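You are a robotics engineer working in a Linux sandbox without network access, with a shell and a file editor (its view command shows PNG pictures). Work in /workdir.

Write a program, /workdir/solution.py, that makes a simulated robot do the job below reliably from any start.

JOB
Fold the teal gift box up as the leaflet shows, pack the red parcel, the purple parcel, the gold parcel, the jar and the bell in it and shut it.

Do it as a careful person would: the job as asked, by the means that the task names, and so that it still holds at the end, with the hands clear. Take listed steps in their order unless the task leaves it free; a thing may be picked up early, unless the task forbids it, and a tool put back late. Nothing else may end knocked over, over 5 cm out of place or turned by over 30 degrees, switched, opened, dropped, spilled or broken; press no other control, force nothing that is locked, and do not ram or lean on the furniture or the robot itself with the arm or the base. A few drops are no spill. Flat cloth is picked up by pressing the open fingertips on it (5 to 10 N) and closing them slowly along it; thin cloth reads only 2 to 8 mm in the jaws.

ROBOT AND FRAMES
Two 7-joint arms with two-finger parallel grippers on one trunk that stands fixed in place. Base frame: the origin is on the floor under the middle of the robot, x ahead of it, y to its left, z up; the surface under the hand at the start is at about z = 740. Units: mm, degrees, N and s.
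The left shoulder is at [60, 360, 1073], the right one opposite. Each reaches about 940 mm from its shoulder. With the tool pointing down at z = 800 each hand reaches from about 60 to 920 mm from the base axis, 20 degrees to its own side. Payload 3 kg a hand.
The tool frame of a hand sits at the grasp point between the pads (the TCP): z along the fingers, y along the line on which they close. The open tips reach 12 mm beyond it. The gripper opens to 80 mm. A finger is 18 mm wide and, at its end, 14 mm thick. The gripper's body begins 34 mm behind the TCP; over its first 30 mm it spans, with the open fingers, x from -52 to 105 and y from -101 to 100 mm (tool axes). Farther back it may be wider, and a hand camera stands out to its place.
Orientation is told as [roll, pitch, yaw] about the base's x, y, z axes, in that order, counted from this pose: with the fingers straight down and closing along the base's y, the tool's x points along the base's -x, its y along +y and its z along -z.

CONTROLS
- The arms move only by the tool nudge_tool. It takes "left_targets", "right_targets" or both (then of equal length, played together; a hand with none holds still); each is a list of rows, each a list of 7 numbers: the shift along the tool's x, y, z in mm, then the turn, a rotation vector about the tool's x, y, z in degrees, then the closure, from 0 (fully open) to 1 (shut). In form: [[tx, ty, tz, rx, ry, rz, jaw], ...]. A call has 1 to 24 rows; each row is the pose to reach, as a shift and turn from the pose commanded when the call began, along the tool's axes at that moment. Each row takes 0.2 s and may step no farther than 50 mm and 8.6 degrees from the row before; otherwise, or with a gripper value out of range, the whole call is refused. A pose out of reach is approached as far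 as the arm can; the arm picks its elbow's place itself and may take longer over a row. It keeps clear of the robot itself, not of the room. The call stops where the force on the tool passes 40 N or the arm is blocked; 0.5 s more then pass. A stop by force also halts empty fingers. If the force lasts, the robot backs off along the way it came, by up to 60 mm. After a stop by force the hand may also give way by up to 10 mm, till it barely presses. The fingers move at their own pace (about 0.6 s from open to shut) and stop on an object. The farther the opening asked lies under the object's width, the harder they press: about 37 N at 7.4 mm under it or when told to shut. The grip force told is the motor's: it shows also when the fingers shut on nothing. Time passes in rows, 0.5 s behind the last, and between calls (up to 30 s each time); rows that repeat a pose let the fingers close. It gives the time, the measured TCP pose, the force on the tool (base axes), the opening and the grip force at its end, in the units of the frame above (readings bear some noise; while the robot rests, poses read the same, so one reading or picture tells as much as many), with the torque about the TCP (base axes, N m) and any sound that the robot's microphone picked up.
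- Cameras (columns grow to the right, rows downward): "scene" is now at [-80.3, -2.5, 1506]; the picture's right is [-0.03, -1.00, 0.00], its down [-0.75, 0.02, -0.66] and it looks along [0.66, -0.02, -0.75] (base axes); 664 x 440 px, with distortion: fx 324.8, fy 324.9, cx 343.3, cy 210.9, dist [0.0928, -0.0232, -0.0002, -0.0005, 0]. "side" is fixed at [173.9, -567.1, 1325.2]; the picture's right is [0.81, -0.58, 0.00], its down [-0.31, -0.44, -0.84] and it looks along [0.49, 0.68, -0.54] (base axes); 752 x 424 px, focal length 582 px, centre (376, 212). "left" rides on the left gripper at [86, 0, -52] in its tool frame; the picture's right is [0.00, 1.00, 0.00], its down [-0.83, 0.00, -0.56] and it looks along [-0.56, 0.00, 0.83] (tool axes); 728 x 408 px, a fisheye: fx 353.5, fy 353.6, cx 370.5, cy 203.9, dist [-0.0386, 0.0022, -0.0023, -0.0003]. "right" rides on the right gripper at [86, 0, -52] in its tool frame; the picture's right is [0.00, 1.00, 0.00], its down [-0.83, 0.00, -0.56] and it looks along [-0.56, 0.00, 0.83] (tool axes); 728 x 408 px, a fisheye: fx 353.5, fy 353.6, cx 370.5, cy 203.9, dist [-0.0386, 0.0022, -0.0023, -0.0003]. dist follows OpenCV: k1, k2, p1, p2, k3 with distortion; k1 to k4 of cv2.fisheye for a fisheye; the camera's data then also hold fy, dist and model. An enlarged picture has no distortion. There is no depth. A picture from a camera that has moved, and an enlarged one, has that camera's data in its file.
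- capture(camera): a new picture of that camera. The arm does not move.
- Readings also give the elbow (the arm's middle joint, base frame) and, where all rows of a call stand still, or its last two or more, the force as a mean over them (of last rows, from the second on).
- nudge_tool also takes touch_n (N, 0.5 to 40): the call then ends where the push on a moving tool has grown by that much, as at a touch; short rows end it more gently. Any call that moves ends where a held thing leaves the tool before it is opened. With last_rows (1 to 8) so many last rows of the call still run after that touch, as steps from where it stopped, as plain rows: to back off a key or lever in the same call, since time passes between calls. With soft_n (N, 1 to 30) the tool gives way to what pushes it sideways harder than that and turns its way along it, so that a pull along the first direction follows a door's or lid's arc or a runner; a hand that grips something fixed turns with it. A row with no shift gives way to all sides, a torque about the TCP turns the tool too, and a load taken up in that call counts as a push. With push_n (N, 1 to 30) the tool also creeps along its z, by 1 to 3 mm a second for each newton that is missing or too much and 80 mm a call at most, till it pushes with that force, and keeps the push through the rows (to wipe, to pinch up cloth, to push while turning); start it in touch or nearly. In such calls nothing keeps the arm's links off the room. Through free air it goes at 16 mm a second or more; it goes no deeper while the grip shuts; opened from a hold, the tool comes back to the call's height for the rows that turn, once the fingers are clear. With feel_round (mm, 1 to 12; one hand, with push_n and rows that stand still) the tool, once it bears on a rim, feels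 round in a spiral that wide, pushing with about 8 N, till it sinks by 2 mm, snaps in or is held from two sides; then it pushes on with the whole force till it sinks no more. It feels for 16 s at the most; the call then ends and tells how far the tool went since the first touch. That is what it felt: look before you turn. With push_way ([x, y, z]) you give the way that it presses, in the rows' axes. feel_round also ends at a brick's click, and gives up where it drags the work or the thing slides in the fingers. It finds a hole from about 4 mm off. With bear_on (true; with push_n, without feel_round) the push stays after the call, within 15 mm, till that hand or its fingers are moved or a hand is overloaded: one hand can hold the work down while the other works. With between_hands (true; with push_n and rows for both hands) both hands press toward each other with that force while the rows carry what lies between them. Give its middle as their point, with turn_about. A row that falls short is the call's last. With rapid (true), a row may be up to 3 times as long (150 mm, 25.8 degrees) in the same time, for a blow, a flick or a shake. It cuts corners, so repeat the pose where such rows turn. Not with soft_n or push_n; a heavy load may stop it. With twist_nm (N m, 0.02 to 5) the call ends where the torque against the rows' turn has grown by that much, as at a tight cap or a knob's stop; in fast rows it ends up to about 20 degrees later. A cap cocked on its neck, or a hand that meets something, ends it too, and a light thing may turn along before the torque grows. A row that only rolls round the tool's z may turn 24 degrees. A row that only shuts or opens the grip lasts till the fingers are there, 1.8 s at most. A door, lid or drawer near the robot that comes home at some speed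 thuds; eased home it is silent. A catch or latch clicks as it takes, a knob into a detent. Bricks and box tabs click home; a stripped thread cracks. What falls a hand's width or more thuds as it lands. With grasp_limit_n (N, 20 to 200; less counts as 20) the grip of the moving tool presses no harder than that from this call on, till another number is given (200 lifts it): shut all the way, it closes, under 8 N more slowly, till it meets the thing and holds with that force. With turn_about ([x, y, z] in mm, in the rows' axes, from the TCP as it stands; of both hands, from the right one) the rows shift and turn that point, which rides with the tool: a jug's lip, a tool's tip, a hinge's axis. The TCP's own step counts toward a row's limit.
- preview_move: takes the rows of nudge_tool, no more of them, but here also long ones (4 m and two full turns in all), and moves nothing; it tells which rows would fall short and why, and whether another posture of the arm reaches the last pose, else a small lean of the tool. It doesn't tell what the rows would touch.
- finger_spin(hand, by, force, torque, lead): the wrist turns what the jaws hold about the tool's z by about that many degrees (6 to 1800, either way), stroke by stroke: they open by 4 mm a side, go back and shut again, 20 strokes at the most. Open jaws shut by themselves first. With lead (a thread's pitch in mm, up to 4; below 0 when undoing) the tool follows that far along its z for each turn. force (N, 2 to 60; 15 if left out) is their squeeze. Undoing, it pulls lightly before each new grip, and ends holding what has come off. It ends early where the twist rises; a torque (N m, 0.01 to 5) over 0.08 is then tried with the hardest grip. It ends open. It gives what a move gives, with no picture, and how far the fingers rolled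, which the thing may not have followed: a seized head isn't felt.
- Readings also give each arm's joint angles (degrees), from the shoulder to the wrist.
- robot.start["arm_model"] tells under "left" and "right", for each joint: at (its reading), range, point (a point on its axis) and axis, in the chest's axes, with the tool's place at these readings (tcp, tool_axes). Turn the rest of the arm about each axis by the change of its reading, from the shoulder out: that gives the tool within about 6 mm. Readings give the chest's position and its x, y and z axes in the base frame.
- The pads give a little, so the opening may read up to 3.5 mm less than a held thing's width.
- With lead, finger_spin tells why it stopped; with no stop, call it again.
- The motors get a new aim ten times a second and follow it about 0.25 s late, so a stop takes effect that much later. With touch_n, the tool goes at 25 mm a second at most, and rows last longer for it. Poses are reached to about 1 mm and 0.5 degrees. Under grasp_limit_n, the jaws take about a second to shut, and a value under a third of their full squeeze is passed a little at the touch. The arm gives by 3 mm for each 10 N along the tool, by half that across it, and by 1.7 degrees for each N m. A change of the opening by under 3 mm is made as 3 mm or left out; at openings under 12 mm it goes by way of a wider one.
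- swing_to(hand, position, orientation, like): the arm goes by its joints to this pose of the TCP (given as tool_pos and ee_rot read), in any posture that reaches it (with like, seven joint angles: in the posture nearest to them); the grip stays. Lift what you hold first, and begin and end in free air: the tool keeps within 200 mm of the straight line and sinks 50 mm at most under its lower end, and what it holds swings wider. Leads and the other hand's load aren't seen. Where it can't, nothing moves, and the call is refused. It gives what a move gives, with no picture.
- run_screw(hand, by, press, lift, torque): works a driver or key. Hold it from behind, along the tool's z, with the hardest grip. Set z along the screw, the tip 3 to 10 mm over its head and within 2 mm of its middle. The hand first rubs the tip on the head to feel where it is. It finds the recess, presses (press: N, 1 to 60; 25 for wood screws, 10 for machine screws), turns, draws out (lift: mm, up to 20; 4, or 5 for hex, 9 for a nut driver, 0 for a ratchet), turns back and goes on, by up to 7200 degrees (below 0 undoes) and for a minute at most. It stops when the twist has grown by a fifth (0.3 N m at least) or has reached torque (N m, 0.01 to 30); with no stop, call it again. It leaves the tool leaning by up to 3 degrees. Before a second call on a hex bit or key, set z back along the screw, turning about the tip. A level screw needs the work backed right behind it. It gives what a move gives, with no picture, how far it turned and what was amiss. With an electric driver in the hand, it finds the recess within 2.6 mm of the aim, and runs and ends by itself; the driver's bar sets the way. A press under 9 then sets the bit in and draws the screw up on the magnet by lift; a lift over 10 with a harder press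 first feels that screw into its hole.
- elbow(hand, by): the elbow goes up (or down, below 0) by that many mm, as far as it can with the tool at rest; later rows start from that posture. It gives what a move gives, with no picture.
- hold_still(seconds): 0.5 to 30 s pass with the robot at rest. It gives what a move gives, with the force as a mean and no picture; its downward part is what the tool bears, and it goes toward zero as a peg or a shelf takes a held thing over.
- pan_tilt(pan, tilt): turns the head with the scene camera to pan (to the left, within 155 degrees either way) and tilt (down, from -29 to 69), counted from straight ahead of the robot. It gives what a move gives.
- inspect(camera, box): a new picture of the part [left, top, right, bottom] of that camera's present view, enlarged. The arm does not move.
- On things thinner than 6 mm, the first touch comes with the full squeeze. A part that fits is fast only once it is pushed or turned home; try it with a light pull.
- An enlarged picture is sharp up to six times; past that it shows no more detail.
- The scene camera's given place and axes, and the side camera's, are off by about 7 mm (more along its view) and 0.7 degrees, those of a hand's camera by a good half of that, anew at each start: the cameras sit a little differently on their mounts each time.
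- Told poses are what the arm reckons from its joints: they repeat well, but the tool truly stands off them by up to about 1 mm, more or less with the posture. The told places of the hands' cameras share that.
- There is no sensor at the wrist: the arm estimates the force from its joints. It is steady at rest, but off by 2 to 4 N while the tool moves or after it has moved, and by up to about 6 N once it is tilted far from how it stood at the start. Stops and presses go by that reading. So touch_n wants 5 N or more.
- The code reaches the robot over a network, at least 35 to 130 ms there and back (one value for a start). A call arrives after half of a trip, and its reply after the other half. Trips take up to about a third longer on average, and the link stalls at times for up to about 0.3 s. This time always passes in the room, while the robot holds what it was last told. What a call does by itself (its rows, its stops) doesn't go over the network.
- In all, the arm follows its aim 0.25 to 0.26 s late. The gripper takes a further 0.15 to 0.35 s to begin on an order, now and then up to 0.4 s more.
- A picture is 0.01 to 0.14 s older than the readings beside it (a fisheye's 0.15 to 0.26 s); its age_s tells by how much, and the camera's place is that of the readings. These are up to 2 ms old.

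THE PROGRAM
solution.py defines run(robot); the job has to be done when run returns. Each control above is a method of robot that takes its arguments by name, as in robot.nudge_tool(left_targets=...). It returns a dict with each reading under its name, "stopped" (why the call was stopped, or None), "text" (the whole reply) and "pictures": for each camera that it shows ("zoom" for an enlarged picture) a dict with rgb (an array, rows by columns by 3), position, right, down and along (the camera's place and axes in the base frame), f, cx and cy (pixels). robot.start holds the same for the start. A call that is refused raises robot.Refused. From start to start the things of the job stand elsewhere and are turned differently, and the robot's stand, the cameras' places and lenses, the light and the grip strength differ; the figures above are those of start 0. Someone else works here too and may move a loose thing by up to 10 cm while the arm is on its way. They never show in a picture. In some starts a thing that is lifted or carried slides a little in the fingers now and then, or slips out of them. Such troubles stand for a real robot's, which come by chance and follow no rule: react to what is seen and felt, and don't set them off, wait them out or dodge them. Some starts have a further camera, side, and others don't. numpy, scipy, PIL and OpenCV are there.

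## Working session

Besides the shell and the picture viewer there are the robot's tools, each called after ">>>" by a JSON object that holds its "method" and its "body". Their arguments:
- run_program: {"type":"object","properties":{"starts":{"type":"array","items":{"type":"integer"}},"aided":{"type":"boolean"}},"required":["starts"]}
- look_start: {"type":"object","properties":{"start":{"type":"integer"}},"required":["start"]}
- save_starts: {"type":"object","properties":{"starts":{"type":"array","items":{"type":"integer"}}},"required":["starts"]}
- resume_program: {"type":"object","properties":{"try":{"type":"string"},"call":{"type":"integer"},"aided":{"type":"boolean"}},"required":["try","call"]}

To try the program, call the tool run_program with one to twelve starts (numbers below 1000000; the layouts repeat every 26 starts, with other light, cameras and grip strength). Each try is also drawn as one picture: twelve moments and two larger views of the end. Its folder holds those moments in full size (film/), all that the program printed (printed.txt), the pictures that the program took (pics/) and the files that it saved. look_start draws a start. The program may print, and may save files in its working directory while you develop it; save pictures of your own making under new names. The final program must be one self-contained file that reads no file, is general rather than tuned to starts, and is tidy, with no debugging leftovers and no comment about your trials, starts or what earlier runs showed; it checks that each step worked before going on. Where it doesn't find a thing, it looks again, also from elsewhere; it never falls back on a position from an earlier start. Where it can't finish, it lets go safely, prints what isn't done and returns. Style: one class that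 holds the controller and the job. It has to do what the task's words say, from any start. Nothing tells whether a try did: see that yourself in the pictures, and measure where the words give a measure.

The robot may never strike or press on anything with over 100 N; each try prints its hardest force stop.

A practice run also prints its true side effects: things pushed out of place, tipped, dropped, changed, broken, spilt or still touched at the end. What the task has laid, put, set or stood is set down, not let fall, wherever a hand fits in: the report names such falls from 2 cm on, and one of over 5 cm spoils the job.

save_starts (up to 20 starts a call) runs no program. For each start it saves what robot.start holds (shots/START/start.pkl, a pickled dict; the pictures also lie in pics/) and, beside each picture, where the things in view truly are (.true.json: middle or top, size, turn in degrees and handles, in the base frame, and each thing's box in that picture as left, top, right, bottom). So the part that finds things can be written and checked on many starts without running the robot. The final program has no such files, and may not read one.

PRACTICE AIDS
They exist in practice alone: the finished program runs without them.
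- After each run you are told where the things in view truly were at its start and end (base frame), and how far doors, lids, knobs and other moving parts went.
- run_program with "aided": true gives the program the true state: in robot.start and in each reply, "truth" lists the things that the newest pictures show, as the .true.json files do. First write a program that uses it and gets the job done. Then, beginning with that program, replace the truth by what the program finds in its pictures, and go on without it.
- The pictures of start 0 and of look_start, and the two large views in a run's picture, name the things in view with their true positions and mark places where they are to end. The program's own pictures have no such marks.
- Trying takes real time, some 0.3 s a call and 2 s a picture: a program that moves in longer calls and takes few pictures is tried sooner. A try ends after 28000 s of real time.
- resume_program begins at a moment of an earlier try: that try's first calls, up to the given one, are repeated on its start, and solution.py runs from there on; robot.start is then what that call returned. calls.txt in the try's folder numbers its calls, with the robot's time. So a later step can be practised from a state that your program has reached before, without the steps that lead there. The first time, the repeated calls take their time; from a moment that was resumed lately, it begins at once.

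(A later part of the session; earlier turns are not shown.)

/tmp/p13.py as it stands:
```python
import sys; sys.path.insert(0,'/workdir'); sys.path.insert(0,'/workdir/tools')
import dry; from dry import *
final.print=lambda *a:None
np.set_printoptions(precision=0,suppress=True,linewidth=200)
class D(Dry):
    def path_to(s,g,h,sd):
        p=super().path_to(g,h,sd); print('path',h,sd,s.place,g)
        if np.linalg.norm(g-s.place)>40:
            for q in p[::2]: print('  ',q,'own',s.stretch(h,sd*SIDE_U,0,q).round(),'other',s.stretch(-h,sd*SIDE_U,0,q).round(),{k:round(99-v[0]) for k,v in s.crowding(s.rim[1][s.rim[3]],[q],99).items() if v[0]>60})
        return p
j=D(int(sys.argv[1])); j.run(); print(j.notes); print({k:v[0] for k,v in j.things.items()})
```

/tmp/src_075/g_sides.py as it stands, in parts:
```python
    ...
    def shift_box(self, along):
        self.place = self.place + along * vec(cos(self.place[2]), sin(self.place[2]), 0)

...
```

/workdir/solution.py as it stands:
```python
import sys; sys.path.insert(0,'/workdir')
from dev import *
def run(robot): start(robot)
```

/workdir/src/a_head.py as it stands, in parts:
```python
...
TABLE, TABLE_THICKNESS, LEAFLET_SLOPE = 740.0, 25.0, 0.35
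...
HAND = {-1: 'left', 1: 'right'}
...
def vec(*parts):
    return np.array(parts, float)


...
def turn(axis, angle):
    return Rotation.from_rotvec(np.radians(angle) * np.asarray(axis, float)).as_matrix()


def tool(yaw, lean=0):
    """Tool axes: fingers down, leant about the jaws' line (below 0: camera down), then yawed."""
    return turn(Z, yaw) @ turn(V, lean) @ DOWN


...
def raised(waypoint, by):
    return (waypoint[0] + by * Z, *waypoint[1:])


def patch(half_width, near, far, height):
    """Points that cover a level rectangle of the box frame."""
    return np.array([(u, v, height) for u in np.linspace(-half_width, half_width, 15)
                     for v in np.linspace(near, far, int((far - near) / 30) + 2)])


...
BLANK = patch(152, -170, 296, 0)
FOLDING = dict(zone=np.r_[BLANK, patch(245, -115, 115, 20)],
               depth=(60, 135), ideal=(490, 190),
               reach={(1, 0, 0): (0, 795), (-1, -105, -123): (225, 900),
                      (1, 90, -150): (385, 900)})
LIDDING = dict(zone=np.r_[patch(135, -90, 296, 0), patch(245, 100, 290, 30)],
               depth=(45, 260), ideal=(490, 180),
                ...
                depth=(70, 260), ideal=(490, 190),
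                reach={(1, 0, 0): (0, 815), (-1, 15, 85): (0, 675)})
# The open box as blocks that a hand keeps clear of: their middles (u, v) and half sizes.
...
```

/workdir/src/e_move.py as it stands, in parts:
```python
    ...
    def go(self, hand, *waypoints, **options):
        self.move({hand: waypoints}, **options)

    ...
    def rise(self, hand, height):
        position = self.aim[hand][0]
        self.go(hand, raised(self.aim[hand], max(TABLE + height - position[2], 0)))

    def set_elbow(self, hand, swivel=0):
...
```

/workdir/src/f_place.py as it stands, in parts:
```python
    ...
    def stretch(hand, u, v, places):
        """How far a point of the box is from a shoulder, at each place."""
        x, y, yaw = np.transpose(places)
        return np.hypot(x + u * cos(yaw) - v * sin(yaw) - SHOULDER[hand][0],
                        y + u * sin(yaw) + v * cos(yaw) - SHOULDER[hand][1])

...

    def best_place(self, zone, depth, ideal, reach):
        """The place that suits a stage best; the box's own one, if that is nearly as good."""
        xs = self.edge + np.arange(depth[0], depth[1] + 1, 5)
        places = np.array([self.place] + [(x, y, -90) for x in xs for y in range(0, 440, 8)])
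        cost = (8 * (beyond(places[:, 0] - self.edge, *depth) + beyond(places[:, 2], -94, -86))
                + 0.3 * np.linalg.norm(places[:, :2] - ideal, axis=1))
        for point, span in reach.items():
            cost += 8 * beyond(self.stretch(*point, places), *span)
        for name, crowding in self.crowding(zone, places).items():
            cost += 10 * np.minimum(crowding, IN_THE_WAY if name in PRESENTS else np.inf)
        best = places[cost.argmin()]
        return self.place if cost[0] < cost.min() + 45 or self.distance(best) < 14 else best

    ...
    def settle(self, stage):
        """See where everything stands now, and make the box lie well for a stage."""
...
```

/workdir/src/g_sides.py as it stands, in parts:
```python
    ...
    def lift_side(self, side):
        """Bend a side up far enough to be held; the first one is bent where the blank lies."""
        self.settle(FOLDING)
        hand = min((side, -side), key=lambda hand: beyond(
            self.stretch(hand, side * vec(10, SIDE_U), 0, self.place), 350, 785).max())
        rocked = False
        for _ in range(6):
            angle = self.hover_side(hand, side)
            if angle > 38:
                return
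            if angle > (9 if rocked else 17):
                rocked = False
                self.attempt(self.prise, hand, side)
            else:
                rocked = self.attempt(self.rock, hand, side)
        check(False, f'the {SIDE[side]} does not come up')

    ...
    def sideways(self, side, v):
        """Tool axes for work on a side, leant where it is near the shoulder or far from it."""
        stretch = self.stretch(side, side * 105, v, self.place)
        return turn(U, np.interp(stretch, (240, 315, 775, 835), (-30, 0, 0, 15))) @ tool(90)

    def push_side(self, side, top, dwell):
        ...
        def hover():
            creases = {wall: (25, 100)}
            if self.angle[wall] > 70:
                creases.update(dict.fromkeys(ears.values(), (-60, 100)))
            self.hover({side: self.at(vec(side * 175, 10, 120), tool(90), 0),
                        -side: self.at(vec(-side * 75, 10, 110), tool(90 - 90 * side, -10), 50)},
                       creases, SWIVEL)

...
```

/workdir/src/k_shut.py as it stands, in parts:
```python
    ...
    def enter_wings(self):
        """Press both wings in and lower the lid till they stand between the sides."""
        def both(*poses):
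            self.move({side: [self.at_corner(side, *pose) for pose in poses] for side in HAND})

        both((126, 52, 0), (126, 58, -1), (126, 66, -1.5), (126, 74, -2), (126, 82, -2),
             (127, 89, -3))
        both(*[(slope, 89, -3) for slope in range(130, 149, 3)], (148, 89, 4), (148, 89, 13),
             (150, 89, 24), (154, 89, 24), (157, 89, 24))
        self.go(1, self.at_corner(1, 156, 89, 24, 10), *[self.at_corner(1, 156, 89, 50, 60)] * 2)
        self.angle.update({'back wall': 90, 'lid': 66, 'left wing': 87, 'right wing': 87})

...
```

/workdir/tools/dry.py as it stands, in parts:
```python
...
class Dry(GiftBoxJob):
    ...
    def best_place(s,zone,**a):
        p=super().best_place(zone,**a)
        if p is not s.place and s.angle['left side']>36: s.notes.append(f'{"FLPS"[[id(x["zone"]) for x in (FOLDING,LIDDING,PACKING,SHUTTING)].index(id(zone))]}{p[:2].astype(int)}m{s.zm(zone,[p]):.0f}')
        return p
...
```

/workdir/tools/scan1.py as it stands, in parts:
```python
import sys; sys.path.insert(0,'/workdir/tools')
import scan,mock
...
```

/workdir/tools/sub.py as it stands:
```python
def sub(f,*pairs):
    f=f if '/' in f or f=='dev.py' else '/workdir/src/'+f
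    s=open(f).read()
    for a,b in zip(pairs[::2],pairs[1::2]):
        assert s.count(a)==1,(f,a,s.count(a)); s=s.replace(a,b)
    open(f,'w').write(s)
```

View /workdir/runs/098_start13/film.png

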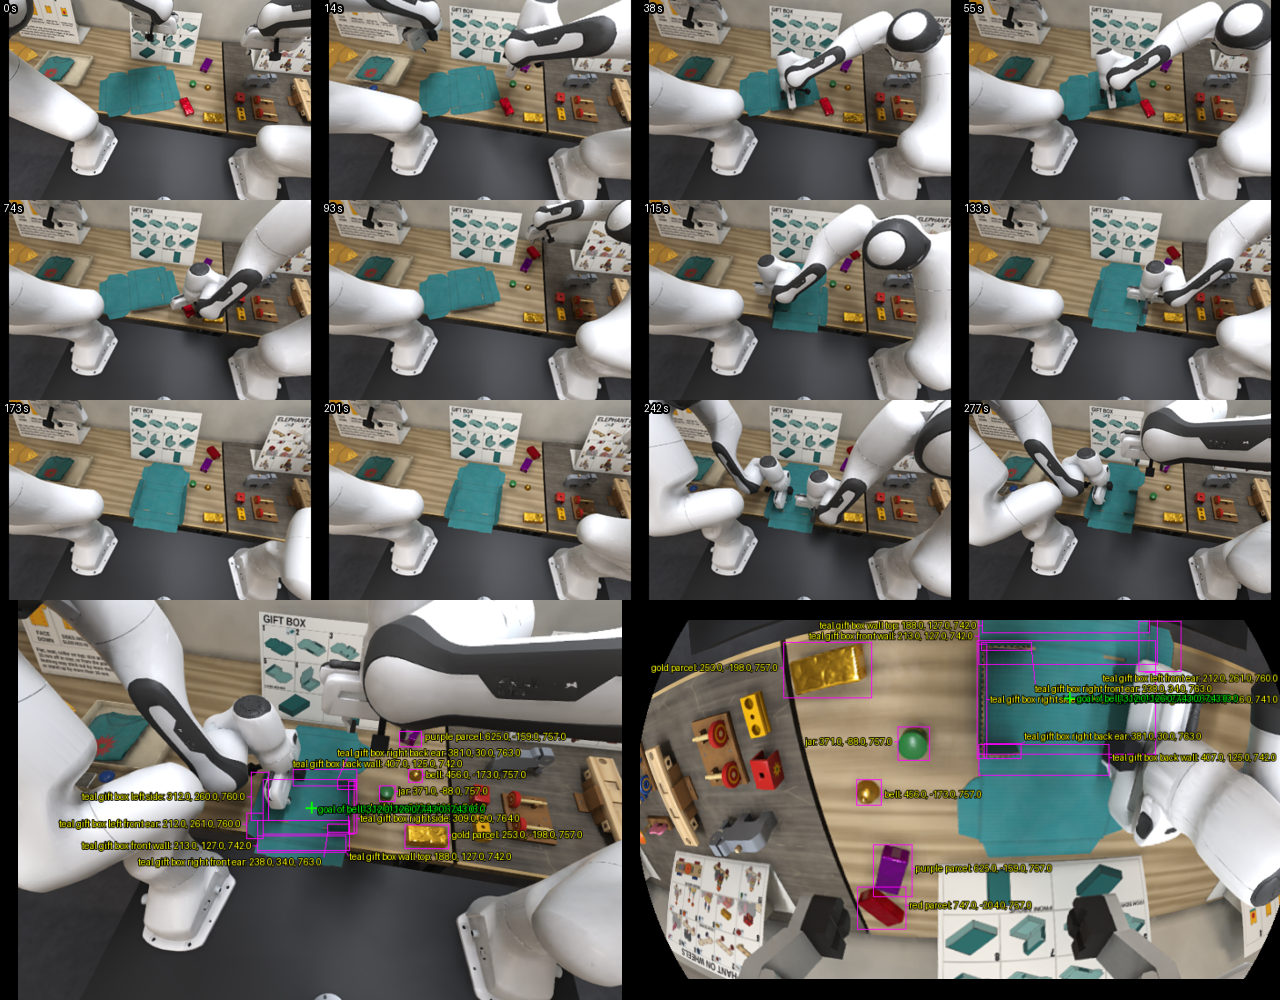

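```bash
cd /workdir; export OMP_NUM_THREADS=1 OPENBLAS_NUM_THREADS=1; python tools/dry.py > /tmp/dry_before.txt
cat > /tmp/e3.py <<'E'
import sys; sys.path.insert(0,'/workdir/tools')
from sub import sub
sub('a_head.py',"""FOLDING = dict(zone=np.r_[BLANK, patch(245, -115, 115, 20)],
               depth=(60, 135), ideal=(490, 190),
               reach={(1, 0, 0): (0, 795), (-1, -105, -123): (225, 900),
                      (1, 90, -150): (385, 900)})
""","""SIDING = {side: dict(zone=np.r_[BLANK, patch(252, -115, 115, 20)],
                     depth=(60, 135), ideal=(490, 190),
                     reach={(1, 0, 0): (0, 795), (side, side * 204, -95): (255, 950),
                            (-side, -side * 112, 10): (325, 950)}) for side in HAND}
FRONTING = dict(zone=np.r_[BLANK, patch(200, -115, 115, 30)], depth=(60, 135), ideal=(490, 190),
                reach={(1, 0, 0): (0, 810), (1, 90, -150): (415, 950), (-1, -117, 60): (325, 950)})
""",
"reach={(1, 0, 0): (0, 815), (-1, 15, 85): (0, 675)})","reach={(1, 0, 0): (0, 815), (-1, 15, 85): (0, 675), (-1, -150, 10): (320, 950)})")
sub('f_place.py',"for y in range(0, 440, 8)]","for y in range(-96, 440, 8)]")
sub('g_sides.py',"""        self.settle(FOLDING)
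        hand = min(""","""        self.settle(SIDING[1])
        hand = min(""",
"""        self.settle(FOLDING)
        hover()""","""        self.settle(SIDING[side])
        hover()""",
"""        stretch = self.stretch(side, side * 105, v, self.place)
        return turn(U, np.interp(stretch, (240, 315, 775, 835), (-30, 0, 0, 15))) @ tool(90)
""","""        inner, outer = self.stretch(side, side * vec(105, 204), v, self.place)
        lean = np.interp(min(inner, outer), (240, 315), (-30, 0))
        return turn(U, lean + np.interp(inner, (775, 835), (0, 15))) @ tool(90)
""")
sub('h_front.py',"self.settle(FOLDING)","self.settle(FRONTING)")
sub('e_move.py',"""        position = self.aim[hand][0]
        self.go(hand, raised(self.aim[hand], max(TABLE + height - position[2], 0)))
""","""        lift = max(TABLE + height - self.aim[hand][0][2], 0)
        self.go(hand, raised(self.aim[hand], lift / 10), raised(self.aim[hand], lift))
""")
sub('k_shut.py',"""        both(*[(slope, 89, -3) for slope in range(130, 149, 3)], (148, 89, 4), (148, 89, 13),
""","""        self.shift_box(2.5)
        both(*[(slope, 89, -4.5) for slope in range(127, 149, 3)], (148, 89, 4), (148, 89, 13),
""")
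E
python /tmp/e3.py; python tools/build.py
sed -i 's/"FLPS"\[\[id(x\["zone"\]) for x in (FOLDING,LIDDING,PACKING,SHUTTING)\]/"RlFLPS"[[id(x["zone"]) for x in (SIDING[1],SIDING[-1],FRONTING,LIDDING,PACKING,SHUTTING)]/' tools/dry.py
python tools/dry.py > /tmp/dry_after.txt; paste -d'\n' /tmp/dry_before.txt /tmp/dry_after.txt | sed 's/ sw[0-9]*//; s/push_side\[gap[0-9]\]//' | cut -c1-330
```

```text
0 t626 edge 409 F[484 208]m15 path m22 F[484 208]m15 P[489 184]m19 prise[red4] 
0 t629 edge 409 R[484 216]m16 path m19 R[484 216]m16 P[489 184]m19 
1 t689 edge 463 F[523 256]m-11 r>red [640 -96] F[523 256]m18 path m17 F[523 256]m18 L[508 192]m-19 r>purp[580 -12] P[543 208]m15 r>gold[676 -84] pick[lid5] set_aside[lid4]  fold_ear[purple2]
1 t692 edge 463 R[523 256]m-11 r>red [640 -96] R[523 256]m18 path m17 R[523 256]m18 L[508 192]m-19 r>purp[580 -12] P[543 208]m15 r>gold[676 -84] pick[lid5] set_aside[lid4]  fold_ear[purple2]
2 t604 edge 360 F[489 208]m17 path m22 F[489 208]m17 prise[red2] 
2 t606 edge 360 R[489 216]m18 path m20 R[489 216]m18 
3 t608 edge 315 F[449 248]m18 path m22 F[449 248]m18 
3 t610 edge 315 R[439 248]m15 path m27 R[439 248]m15 
4 t657 edge 409 F[469 320]m18 path m40 F[469 320]m18 L[454 336]m17 P[559 232]m4 
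4 t659 edge 409 R[469 320]m12 path m40 R[469 320]m12 L[454 336]m17 P[559 232]m4 
5 t612 edge 410 F[489 256]m16 path m22 F[489 256]m16 prise[bell2] 
5 t615 edge 410 R[489 264]m16 path m22 R[489 264]m16 prise[bell4] 
6 t647 edge 409 F[479 240]m15 path m18 F[479 240]m15 P[524 168]m15 r>gold[ 640 -132] 
6 t650 edge 409 R[479 248]m16 path m18 R[479 248]m16 P[524 168]m15 r>gold[ 640 -132] 
7 t650 edge 517 F[577 200]m18 path m26 F[577 200]m18 P[597 152]m39 r>gold[ 784 -168] prise[jar5] 
7 t629 edge 517 R[577 208]m18 path m27 P[597 152]m39 r>gold[ 784 -168] 
8 t642 edge 463 F[523 224]m17 path m20 F[523 224]m17 P[543 152]m17 r>bell[ 784 -168] 
8 t644 edge 463 R[523 232]m18 path m23 R[523 232]m18 P[543 152]m17 r>bell[ 784 -168] 
9 t630 edge 418 F[488 248]m17 path m21 F[488 248]m17 P[523 160]m18 prise[red4] 
9 t632 edge 418 R[488 256]m18 path m17 R[488 256]m18 P[523 160]m18 
10 t623 edge 409 F[489 192]m17 path m20 F[489 192]m17 r>purp[ 604 -132] 
10 t604 edge 409 R[489 200]m18 path m24 R[489 200]m18 
11 t661 edge 463 F[523 224]m14 path m25 F[523 224]m14 L[508 232]m20 P[543 200]m18 r>gold[ 664 -108]  pick[jar1]
11 t644 edge 463 R[523 232]m15 path m25 R[523 232]m15 P[543 200]m18 r>gold[ 664 -108]  pick[jar1]
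12 t696 edge 405 F[470 320]m16 path m51 F[470 320]m16 L[450 312]m15 P[485 272]m16 r>gold[604 -36] r>jar[ 640 -108] prise[red4] 
12 t701 edge 405 R[465 328]m15 path m55 R[465 328]m15 L[450 312]m15 P[485 272]m16 r>gold[604 -36] r>jar[ 640 -108] 
13 t691 edge 208 F[312 104]m-20 r>red [ 748 -204] F[312 104]m8 path m9 F[312 104]m8 L[317 208]m17 l>gold[ 340 -108] settle[lj4:0] pick[leaflet5] fold_side[lj4:0 dq35] push_side[gap4 lj4:1 dq43] fold_ear[lj4:0 dq38 jar-7] fold_front[rj4:0] fold_lid[dq33] fold_wing[lj5:0 dq43 left4] tip_lid[gap2] enter_wings[lj4:0] tuck_flap[lj4:1
13 t927 edge 208 R[307  48]m-22 r>red [ 748 -204] R[307  48]m-16 l>gold[ 544 -204] R[307  48]m-16 r>jar[ 712 -144] R[307  48]m14 path m24 R[307  48]m14 l[317 -48]m-22 r>purp[448 276] l[317 -48]m-12 r>gold[304 288] l[317 -48]m-7 r>bell[ 652 -180] l[317 -48]m15 path m17 F[317 168]m-21 r>purp[304 348] F[317 168]m-15 r>gold[364 312]
14 t608 edge 405 F[490 192]m16 path m29 F[490 192]m16 
14 t611 edge 405 R[490 200]m17 path m28 R[490 200]m17 
15 t650 edge 463 F[533 280]m13 path m20 F[533 280]m13 L[508 280]m13 P[553 232]m14 
15 t653 edge 463 R[523 288]m13 path m18 R[523 288]m13 L[508 280]m13 P[553 232]m14 
16 t613 edge 364 F[474 272]m15 path m19 F[474 272]m15 
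16 t619 edge 364 R[479 280]m14 path m20 R[479 280]m14 
17 t628 edge 463 F[523 248]m8 path m-1 F[523 248]m8 P[543 152]m25  fold_ear[left0] fold_wing[left-2]
17 t650 edge 463 R[523 152]m-0 path m-4 F[523 256]m16 path m16 L[508 232]m15 P[543 152]m25  fold_wing[left4]
18 t625 edge 463 F[523 192]m16 path m17 L[523 256]m16 P[543 232]m20  fold_wing[left4]
18 t627 edge 463 R[523 192]m16 path m17 L[523 256]m16 P[543 232]m20  fold_wing[left4]
19 t694 edge 521 F[580 192]m-13 r>purp[ 688 -120] F[580 192]m-7 r>bell[ 676 -216] F[580 192]m16 path m45 F[580 192]m16 L[565 208]m14 P[600 184]m17 prise[red2] 
19 t696 edge 521 R[580 200]m-13 r>purp[ 688 -120] R[580 200]m-4 r>bell[ 676 -216] R[580 200]m16 path m44 R[580 200]m16 L[565 208]m14 P[600 184]m17 prise[red5] 
20 t733 edge 562 F[621 192]m-13 r>red [ 760 -120] F[621 192]m22 path m54 F[621 192]m22 L[606 112]m-3 r>red [ 640 -108] L[606 112]m13 P[641 152]m43 r>gold[ 736 -120] S[631 216]m99  tuck_flap[gap3]
20 t735 edge 562 R[621 192]m-13 r>red [ 736 -132] R[621 192]m19 path m54 R[621 192]m19 L[606 112]m-3 r>red [ 640 -108] L[606 112]m13 P[641 152]m43 r>gold[ 736 -120] S[631 216]m99  tuck_flap[gap3]
21 t621 edge 455 F[514 224]m-6 path m-7 L[499 232]m7 P[534 184]m14 
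21 t646 edge 455 R[514 224]m-6 path m-7 R[514 224]m-6 L[499 232]m7 P[534 184]m14 settle[dq34] 
22 t583 edge 409 F[489 192]m36 path m31 
22 t584 edge 409 R[489 192]m29 path m31 
23 t624 edge 413 F[488 224]m21 path m39 F[488 224]m21 P[493 192]m20 
23 t626 edge 413 R[488 224]m14 path m39 R[488 224]m14 P[493 192]m20 
24 t626 edge 409 F[489 192]m16 path m28 F[489 192]m16 L[489 232]m16  fold_ear[purple4]
24 t628 edge 409 R[489 200]m17 path m28 R[489 200]m17 L[489 232]m16 
25 t635 edge 360 F[470 320]m15 path m26 F[470 320]m15 P[510 216]m18 
25 t638 edge 360 R[455 328]m18 path m27 R[455 328]m18 P[510 216]m18 
```

```bash
cd /workdir; grep "^13 " /tmp/dry_after.txt; export OMP_NUM_THREADS=1 OPENBLAS_NUM_THREADS=1; sed -i 's/for q in p\[::2\]/for q in p[:0]/' /tmp/p13.py; python /tmp/p13.py 17 | tail -1;  python /tmp/p13.py 21 | tail -1; grep -h "place\|stay\|!!" $(ls -d runs/*_start17 | tail -1)/log.txt | cut -c1-100 | head -20; ls -d runs/*_start17 runs/*_start21 runs/*_start47 runs/*_start73
```

```text
13 t927 sw48 edge 208 R[307  48]m-22 r>red [ 748 -204] R[307  48]m-16 l>gold[ 544 -204] R[307  48]m-16 r>jar[ 712 -144] R[307  48]m14 path m24 R[307  48]m14 l[317 -48]m-22 r>purp[448 276] l[317 -48]m-12 r>gold[304 288] l[317 -48]m-7 r>bell[ 652 -180] l[317 -48]m15 path m17 F[317 168]m-21 r>purp[304 348] F[317 168]m-15 r>gold[364 312] F[317 168]m-12 path m-21 L[317 112]m15 P[372  88]m17 hover_side[dq33] pick[gold4] set_aside[gold-14] drag[purple-8] hold_down[gold-2] push_side[gap4] fold_ear[bell-2] fold_front[rj4:0] fold_lid[rj1:0 dq60] fold_wing[err118 lj5:0 dq92] lid_is_shut[rj4:2] tip_lid[err2 rj4:0]
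{'left side': array([ 463., 1001.,    0.]), 'leaflet': array([1067.,   -7.,   22.]), 'red parcel': array([549., 224.,   0.]), 'purple parcel': array([549., 166.,   0.]), 'gold parcel': array([549.,  79.,   0.]), 'jar': array([524., 130.,   0.]), 'bell': array([573., 130.,   0.]), 'left wall': array([543., 274., -90.]), 'right wall': array([543.,  30., -90.]), 'front wall': array([472., 152., -90.]), 'back wall': array([628., 152., -90.]), 'lid': array([708., 152., -90.])}
{'left side': array([ 455., 1085.,    0.]), 'leaflet': array([1045.,   85.,   13.]), 'red parcel': array([541., 256.,   0.]), 'purple parcel': array([541., 198.,   0.]), 'gold parcel': array([541., 111.,   0.]), 'jar': array([516., 162.,   0.]), 'bell': array([565., 162.,   0.]), 'left wall': array([535., 306., -90.]), 'right wall': array([535.,  62., -90.]), 'front wall': array([464., 184., -90.]), 'back wall': array([620., 184., -90.]), 'lid': array([700., 184., -90.])}
  place (527 192 -90) margin 60 edge 467
!! rock: the side's edge has slipped off the finger
  place (527 192 -90) margin 60 edge 467
  stay (528 188 -89) margin 63 edge 467
  stay (530 178 -90) margin 61 edge 467
  stay (532 180 -90) margin 64 edge 467
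  stay (533 179 -90) margin 64 edge 467
  stay (536 176 -89) margin 40 edge 467
  place (547 152 -90) margin 45 edge 467
  stay (548 151 -90) margin 43 edge 467
!! pack_presents: the gold parcel has been moved
  stay (548 151 -90) margin 73 edge 467
  stay (548 151 -90) margin 99 edge 467
!! Done.
runs/077_start17
runs/077_start21
runs/078_start21
runs/079_start21
runs/080_start21
runs/081_start21
runs/081_start47
runs/082_start21
runs/082_start73
runs/083_start21
runs/086_start21
runs/087_start21
runs/088_start21
runs/089_start21
runs/089_start47
runs/089_start73
runs/090_start21
```

View /workdir/shots/17/pics/000_scene.png

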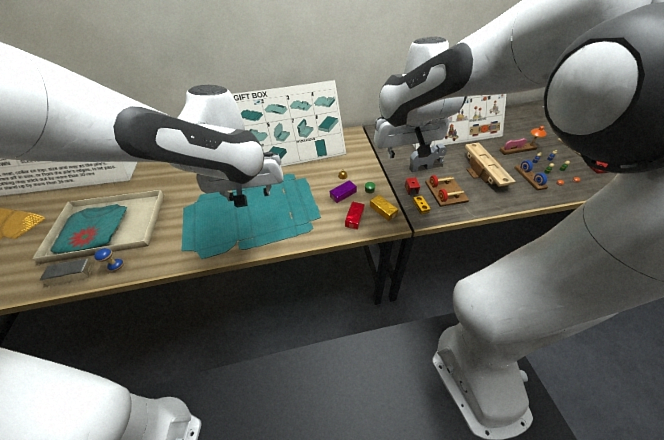

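```bash
cd /workdir; export OMP_NUM_THREADS=1 OPENBLAS_NUM_THREADS=1
cat > /tmp/e4.py <<'E'
import sys; sys.path.insert(0,'/workdir/tools')
from sub import sub
sub('a_head.py',"""SIDING = {side: dict(zone=np.r_[BLANK, patch(252, -115, 115, 20)],
                     depth=(60, 135), ideal=(490, 190),
                     reach={(1, 0, 0): (0, 795), (side, side * 204, -95): (255, 950),
                            (-side, -side * 112, 10): (325, 950)}) for side in HAND}
""","""SIDING = dict(zone=np.r_[BLANK, patch(252, -115, 115, 20)],
              depth=(60, 135), ideal=(490, 190), yaws=(-90, -120),
              reach={(1, 0, 0): (0, 795), (1, 204, -95): (330, 950),
                     (-1, -204, -95): (255, 950), (-1, -112, 10): (335, 950)})
""")
sub('f_place.py',"depth, ideal, reach):","depth, ideal, reach, yaws=(-90,)):",
"        places = np.array([self.place] + [(x, y, -90) for x in xs for y in range(-96, 440, 8)])\n",
"        places = np.array([self.place] + [(x, y, yaw) for x in xs for y in range(0, 440, 8)\n                                          for yaw in yaws])\n")
sub('g_sides.py',"SIDING[1]","SIDING","SIDING[side]","SIDING")
E
python /tmp/e4.py; python tools/build.py
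sed -i 's/"RlFLPS"\[\[id(x\["zone"\]) for x in (SIDING\[1\],SIDING\[-1\],/"RFLPS"[[id(x["zone"]) for x in (SIDING,/; s/{p\[:2\].astype(int)}m{s.zm(zone/{p[:2+(p[2]!=-90)].astype(int)}m{s.zm(zone/' tools/dry.py
python tools/dry.py > /tmp/dry_after2.txt; grep "^13 " /tmp/dry_after2.txt; diff /tmp/dry_after.txt /tmp/dry_after2.txt | grep "^>" | grep -v "^> 13" | cut -c1-250
```

```text
13 t746 sw42 edge 208 R[ 297  144 -120]m-16 r>red [ 748 -204] R[ 297  144 -120]m-6 r>jar[ 352 -132] R[ 297  144 -120]m1 path m9 R[ 297  144 -120]m1 F[317 168]m16 l>gold[ 568 -180] S[377 192]m15 settle[err266 rj2:0] hover_side[err12 rj7:0 dq39] rock[err35 rj2:0] prise[err6 rj7:0] pick[leaflet5] drag[err71 rj5:0 dq80] fold_side[err12 rj7:0] push_side[gap3 err39 rj7:0 dq40] fold_ear[err57 rj7:0] fold_front[rj4:0] fold_lid[err85 rj1:0 dq42] fold_wing[err151 lj5:0 dq84]
```

```bash
cd /workdir; cp final.py solution.py; cp final.py /tmp/final_099.py; cp -r src /tmp/src_099
```

```text
(no output)
```

>>> {"method": "run_program", "body": {"starts": [2000,2001,2002,2003,2004,2005,2006,2007,2008,2009,2010,2011]}}

```text
start 2000: the program ran to its end; ended at 775 s after 526 calls; force stops 0; side effects: wish parcel gold broken; picture: runs/099_start2000/film.png
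truly, at the start (base frame, mm): teal gift box middle [567.0, 182.0, 741.0], turned 1.0 degrees; red parcel middle [500.0, -109.0, 757.0], turned 17.0 degrees; teal gift box inside top [567.0, 184.0, 743.0], turned 1.0 degrees; purple parcel middle [672.0, -56.0, 757.0], turned -176.0 degrees; gold parcel middle [770.0, -175.0, 757.0], turned -176.0 degrees; jar middle [616.0, -144.0, 756.0], turned 100.0 degrees; bell middle [605.0, -213.0, 757.0], turned -113.0 degrees; red saddle middle [598.0, -345.0, 760.0], turned -5.0 degrees; yellow seat middle [503.0, -345.0, 751.0], turned 3.0 degrees; teal gift box back wall middle [565.0, 279.0, 741.0], turned to -0.0 degrees (shut 90.0, open 0.0); red wheel with axle middle [518.0, -470.0, 768.0], turned -69.0 degrees; red wheel with axle middle [598.0, -470.0, 768.0], turned -69.0 degrees; teal gift box lid middle [564.0, 370.0, 741.0], turned to 0.0 degrees (shut 90.0, open 0.0); wooden elephant middle [714.0, -452.0, 791.0], turned -86.0 degrees; teal gift box left back ear middle [421.0, 276.0, 741.0], turned to 0.0 degrees (shut 90.0, open 0.0); teal gift box right back ear middle [709.0, 281.0, 741.0], turned to 0.0 degrees (shut 90.0, open 0.0)
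truly, at the end (base frame, mm): teal gift box middle [493.0, 198.0, 741.0], turned -90.0 degrees; red parcel middle [498.0, 272.0, 760.0], turned 0.0 degrees; teal gift box inside top [495.0, 198.0, 743.0], turned -90.0 degrees; purple parcel middle [496.0, 203.0, 760.0], turned 180.0 degrees; gold parcel middle [770.0, -155.0, 757.0], turned -178.0 degrees; jar middle [616.0, -144.0, 756.0], turned 100.0 degrees; bell middle [605.0, -213.0, 757.0], turned -113.0 degrees; rattle middle [473.0, 665.0, 780.0], turned -90.0 degrees; red wheel with axle middle [518.0, -470.0, 768.0], turned -69.0 degrees; red wheel with axle middle [598.0, -470.0, 768.0], turned -69.0 degrees; teal gift box left lid wing middle [649.0, 326.0, 826.0], turned to 51.9 degrees (shut 90.0, open 0.0); wooden elephant middle [714.0, -452.0, 791.0], turned -86.0 degrees; yellow seat middle [503.0, -345.0, 751.0], turned 3.0 degrees; teal gift box left side middle [493.0, 319.0, 764.0], turned to 91.6 degrees (shut 90.0, open 0.0); red saddle middle [598.0, -345.0, 760.0], turned -5.0 degrees; silver parcel middle [473.0, 780.0, 757.0], turned -88.0 degrees
truly, parts that move: teal gift box back wall turns from 90 (shut) to 0 (open) degrees: -0 at the start, -1.4 to 47.5 on the way, 39.5 at the end; teal gift box lid turns from 90 (shut) to 0 (open) degrees: 0 at the start, -0.1 to 12.4 on the way, 0.2 at the end; teal gift box left back ear turns from 90 (shut) to 0 (open) degrees: 0 at the start, -74.1 to 161.2 on the way, 89.4 at the end; teal gift box right back ear turns from 90 (shut) to 0 (open) degrees: 0 at the start, -75 to 160.1 on the way, 88.8 at the end; teal gift box lid flap turns from 90 (shut) to 0 (open) degrees: 0 at the start, -2.8 to 106 on the way, 59.2 at the end; teal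 gift box left lid wing turns from 90 (shut) to 0 (open) degrees: 0 at the start, 0 to 93.9 on the way, 51.9 at the end; teal gift box left side turns from 90 (shut) to 0 (open) degrees: 0 at the start, 0 to 159.3 on the way, 91.6 at the end; teal gift box front wall turns from 90 (shut) to 0 (open) degrees: -0 at the start, -0 to 91.1 on the way, 89.4 at the end
pack_presents: the gold parcel is not in the grip
pack_presents: the gold parcel is not in the grip
pack_presents: the gold parcel is not in the grip
pack_presents: the gold parcel is not in the grip
pack_presents: the gold parcel is not in the grip
pack_presents: the gold parcel is not in the grip
pack_presents: the gold parcel is not in the grip
pack_presents: the gold parcel is not in the grip
pack_presents: the gold parcel is not in the grip
pack_presents: the gold parcel is not in the grip
pack_presents: the gold parcel is not in the grip
pack_presents: the gold parcel is not in the grip
Not done: pack the presents; shut the box

start 2001: the program ran to its end; ended at 829 s after 574 calls; force stops 1, the hardest at 40 N; side effects: none; picture: runs/099_start2001/film.png
truly, at the start (base frame, mm): teal gift box middle [573.0, 236.0, 741.0], turned -13.0 degrees; red parcel middle [411.0, -97.0, 757.0], turned 94.0 degrees; teal gift box inside top [574.0, 238.0, 743.0], turned -13.0 degrees; purple parcel middle [515.0, -11.0, 757.0], turned -14.0 degrees; gold parcel middle [564.0, -154.0, 757.0], turned -168.0 degrees; jar middle [398.0, 36.0, 756.0], turned 14.0 degrees; bell middle [708.0, -40.0, 757.0], turned 6.0 degrees; teal gift box left back ear middle [454.0, 362.0, 741.0], turned to 0.0 degrees (shut 90.0, open 0.0); teal gift box left side middle [433.0, 268.0, 741.0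], turned to 0.0 degrees (shut 90.0, open 0.0); teal gift box back wall middle [595.0, 331.0, 741.0], turned to -0.0 degrees (shut 90.0, open 0.0); teal gift box left lid wing middle [485.0, 452.0, 741.0], turned to 0.0 degrees (shut 90.0, open 0.0); teal gift box left front ear middle [411.0, 172.0, 741.0], turned to -0.0 degrees (shut 90.0, open 0.0); red saddle middle [548.0, -295.0, 760.0], turned -5.0 degrees; teal gift box lid middle [615.0, 420.0, 741.0], turned to 0.0 degrees (shut 90.0, open 0.0); wooden elephant middle [664.0, -402.0, 791.0], turned -86.0 degrees; teal gift box front wall middle [551.0, 142.0, 741.0], turned to -0.0 degrees (shut 90.0, open 0.0)
truly, at the end (base frame, mm): teal gift box middle [508.0, 220.0, 741.0], turned -91.0 degrees; red parcel middle [515.0, 299.0, 760.0], turned -1.0 degrees; teal gift box inside top [509.0, 220.0, 743.0], turned -91.0 degrees; purple parcel middle [512.0, 249.0, 760.0], turned -1.0 degrees; gold parcel middle [511.0, 149.0, 760.0], turned 179.0 degrees; jar middle [488.0, 198.0, 759.0], turned 13.0 degrees; bell middle [540.0, 199.0, 760.0], turned 28.0 degrees; red wheel with axle middle [468.0, -420.0, 768.0], turned -69.0 degrees; rattle middle [423.0, 715.0, 780.0], turned -90.0 degrees; red wheel with axle middle [548.0, -420.0, 768.0], turned -69.0 degrees; wooden elephant middle [664.0, -402.0, 791.0], turned -86.0 degrees; teal gift box left side middle [510.0, 341.0, 764.0], turned to 90.9 degrees (shut 90.0, open 0.0); teal gift box left lid wing middle [515.0, 338.0, 766.0], turned to 87.8 degrees (shut 90.0, open 0.0); teal gift box left front ear middle [439.0, 314.0, 764.0], turned to 89.6 degrees (shut 90.0, open 0.0); teal gift box left back ear middle [581.0, 314.0, 764.0], turned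 to 89.4 degrees (shut 90.0, open 0.0); red saddle middle [548.0, -295.0, 760.0], turned -5.0 degrees
truly, parts that move: teal gift box left back ear turns from 90 (shut) to 0 (open) degrees: 0 at the start, -73.2 to 159.8 on the way, 89.4 at the end; teal gift box left side turns from 90 (shut) to 0 (open) degrees: 0 at the start, 0 to 159.1 on the way, 90.9 at the end; teal gift box back wall turns from 90 (shut) to 0 (open) degrees: -0 at the start, -1.4 to 90.5 on the way, 87.4 at the end; teal gift box left lid wing turns from 90 (shut) to 0 (open) degrees: 0 at the start, 0 to 94.2 on the way, 87.8 at the end; teal gift box left front ear turns from 90 (shut) to 0 (open) degrees: -0 at the start, -73.3 to 172 on the way, 89.6 at the end; teal gift box lid turns from 90 (shut) to 0 (open) degrees: 0 at the start, -0.3 to 95.3 on the way, 95.3 at the end; teal gift box front wall turns from 90 (shut) to 0 (open) degrees: -0 at the start, -0.1 to 91.2 on the way, 89.4 at the end; teal gift box lid flap turns from 90 (shut) to 0 (open) degrees: 0 at the start, -2.6 to 116.9 on the way, 84.3 at the end
rock: the side's edge is not between the fingers
rock: the side's edge has slipped off the finger
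Done.

start 2002: the program ran to its end; ended at 751 s after 522 calls; force stops 0; side effects: none; picture: runs/099_start2002/film.png
truly, at the start (base frame, mm): teal gift box middle [568.0, 123.0, 741.0], turned 4.0 degrees; red parcel middle [501.0, -100.0, 757.0], turned 152.0 degrees; teal gift box inside top [568.0, 125.0, 743.0], turned 4.0 degrees; purple parcel middle [614.0, -102.0, 757.0], turned -93.0 degrees; gold parcel middle [708.0, -207.0, 757.0], turned -125.0 degrees; jar middle [551.0, -200.0, 756.0], turned 7.0 degrees; bell middle [725.0, -69.0, 757.0], turned 180.0 degrees; yellow seat middle [503.0, -345.0, 751.0], turned 3.0 degrees; red saddle middle [598.0, -345.0, 760.0], turned -5.0 degrees; teal gift box back wall middle [561.0, 220.0, 741.0], turned to -0.0 degrees (shut 90.0, open 0.0); teal gift box left back ear middle [418.0, 209.0, 741.0], turned to 0.0 degrees (shut 90.0, open 0.0); teal gift box left side middle [424.0, 113.0, 741.0], turned to 0.0 degrees (shut 90.0, open 0.0); teal gift box lid middle [555.0, 311.0, 741.0], turned to 0.0 degrees (shut 90.0, open 0.0); teal gift box inner wall middle [578.0, -24.0, 741.0], turned to -0.0 degrees (shut 90.0, open 0.0); teal gift box left lid wing middle [421.0, 305.0, 741.0], turned to 0.0 degrees (shut 90.0, open 0.0); teal gift box wall top middle [576.0, 1.0, 741.0], turned to -0.0 degrees (shut 90.0, open 0.0)
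truly, at the end (base frame, mm): teal gift box middle [481.0, 167.0, 741.0], turned -89.0 degrees; red parcel middle [486.0, 245.0, 760.0], turned -179.0 degrees; teal gift box inside top [483.0, 167.0, 743.0], turned -89.0 degrees; purple parcel middle [489.0, 195.0, 760.0], turned -179.0 degrees; gold parcel middle [489.0, 94.0, 760.0], turned -178.0 degrees; jar middle [463.0, 142.0, 759.0], turned 41.0 degrees; bell middle [516.0, 146.0, 760.0], turned -153.0 degrees; rattle middle [473.0, 665.0, 780.0], turned -90.0 degrees; red wheel with axle middle [518.0, -470.0, 768.0], turned -69.0 degrees; red wheel with axle middle [598.0, -470.0, 768.0], turned -69.0 degrees; yellow seat middle [503.0, -345.0, 751.0], turned 3.0 degrees; wooden elephant middle [714.0, -451.0, 791.0], turned -86.0 degrees; red saddle middle [598.0, -345.0, 760.0], turned -5.0 degrees; silver parcel middle [473.0, 780.0, 757.0], turned -88.0 degrees; teal gift box left side middle [479.0, 289.0, 764.0], turned to 90.5 degrees (shut 90.0, open 0.0); teal gift box left lid wing middle [484.0, 285.0, 766.0], turned to 87.7 degrees (shut 90.0, open 0.0)
truly, parts that move: teal gift box back wall turns from 90 (shut) to 0 (open) degrees: -0 at the start, -1.4 to 90.5 on the way, 87.4 at the end; teal gift box left back ear turns from 90 (shut) to 0 (open) degrees: 0 at the start, -74.7 to 158.4 on the way, 89.4 at the end; teal gift box left side turns from 90 (shut) to 0 (open) degrees: 0 at the start, 0 to 159.5 on the way, 90.5 at the end; teal gift box lid turns from 90 (shut) to 0 (open) degrees: 0 at the start, -0.1 to 95.4 on the way, 95.4 at the end; teal gift box inner wall turns from 90 (shut) to 0 (open) degrees: -0 at the start, -0 to 101 on the way, 97.2 at the end; teal gift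 box left lid wing turns from 90 (shut) to 0 (open) degrees: 0 at the start, -0.1 to 93.2 on the way, 87.7 at the end; teal gift box wall top turns from 90 (shut) to 0 (open) degrees: -0 at the start, -0 to 99.4 on the way, 81.8 at the end; teal gift box lid flap turns from 90 (shut) to 0 (open) degrees: 0 at the start, -2 to 114.6 on the way, 84.2 at the end
pack_presents: the red parcel has been moved
Done.

start 2003: the program ran to its end; ended at 876 s after 612 calls; force stops 1, the hardest at 40 N; side effects: none; picture: runs/099_start2003/film.png
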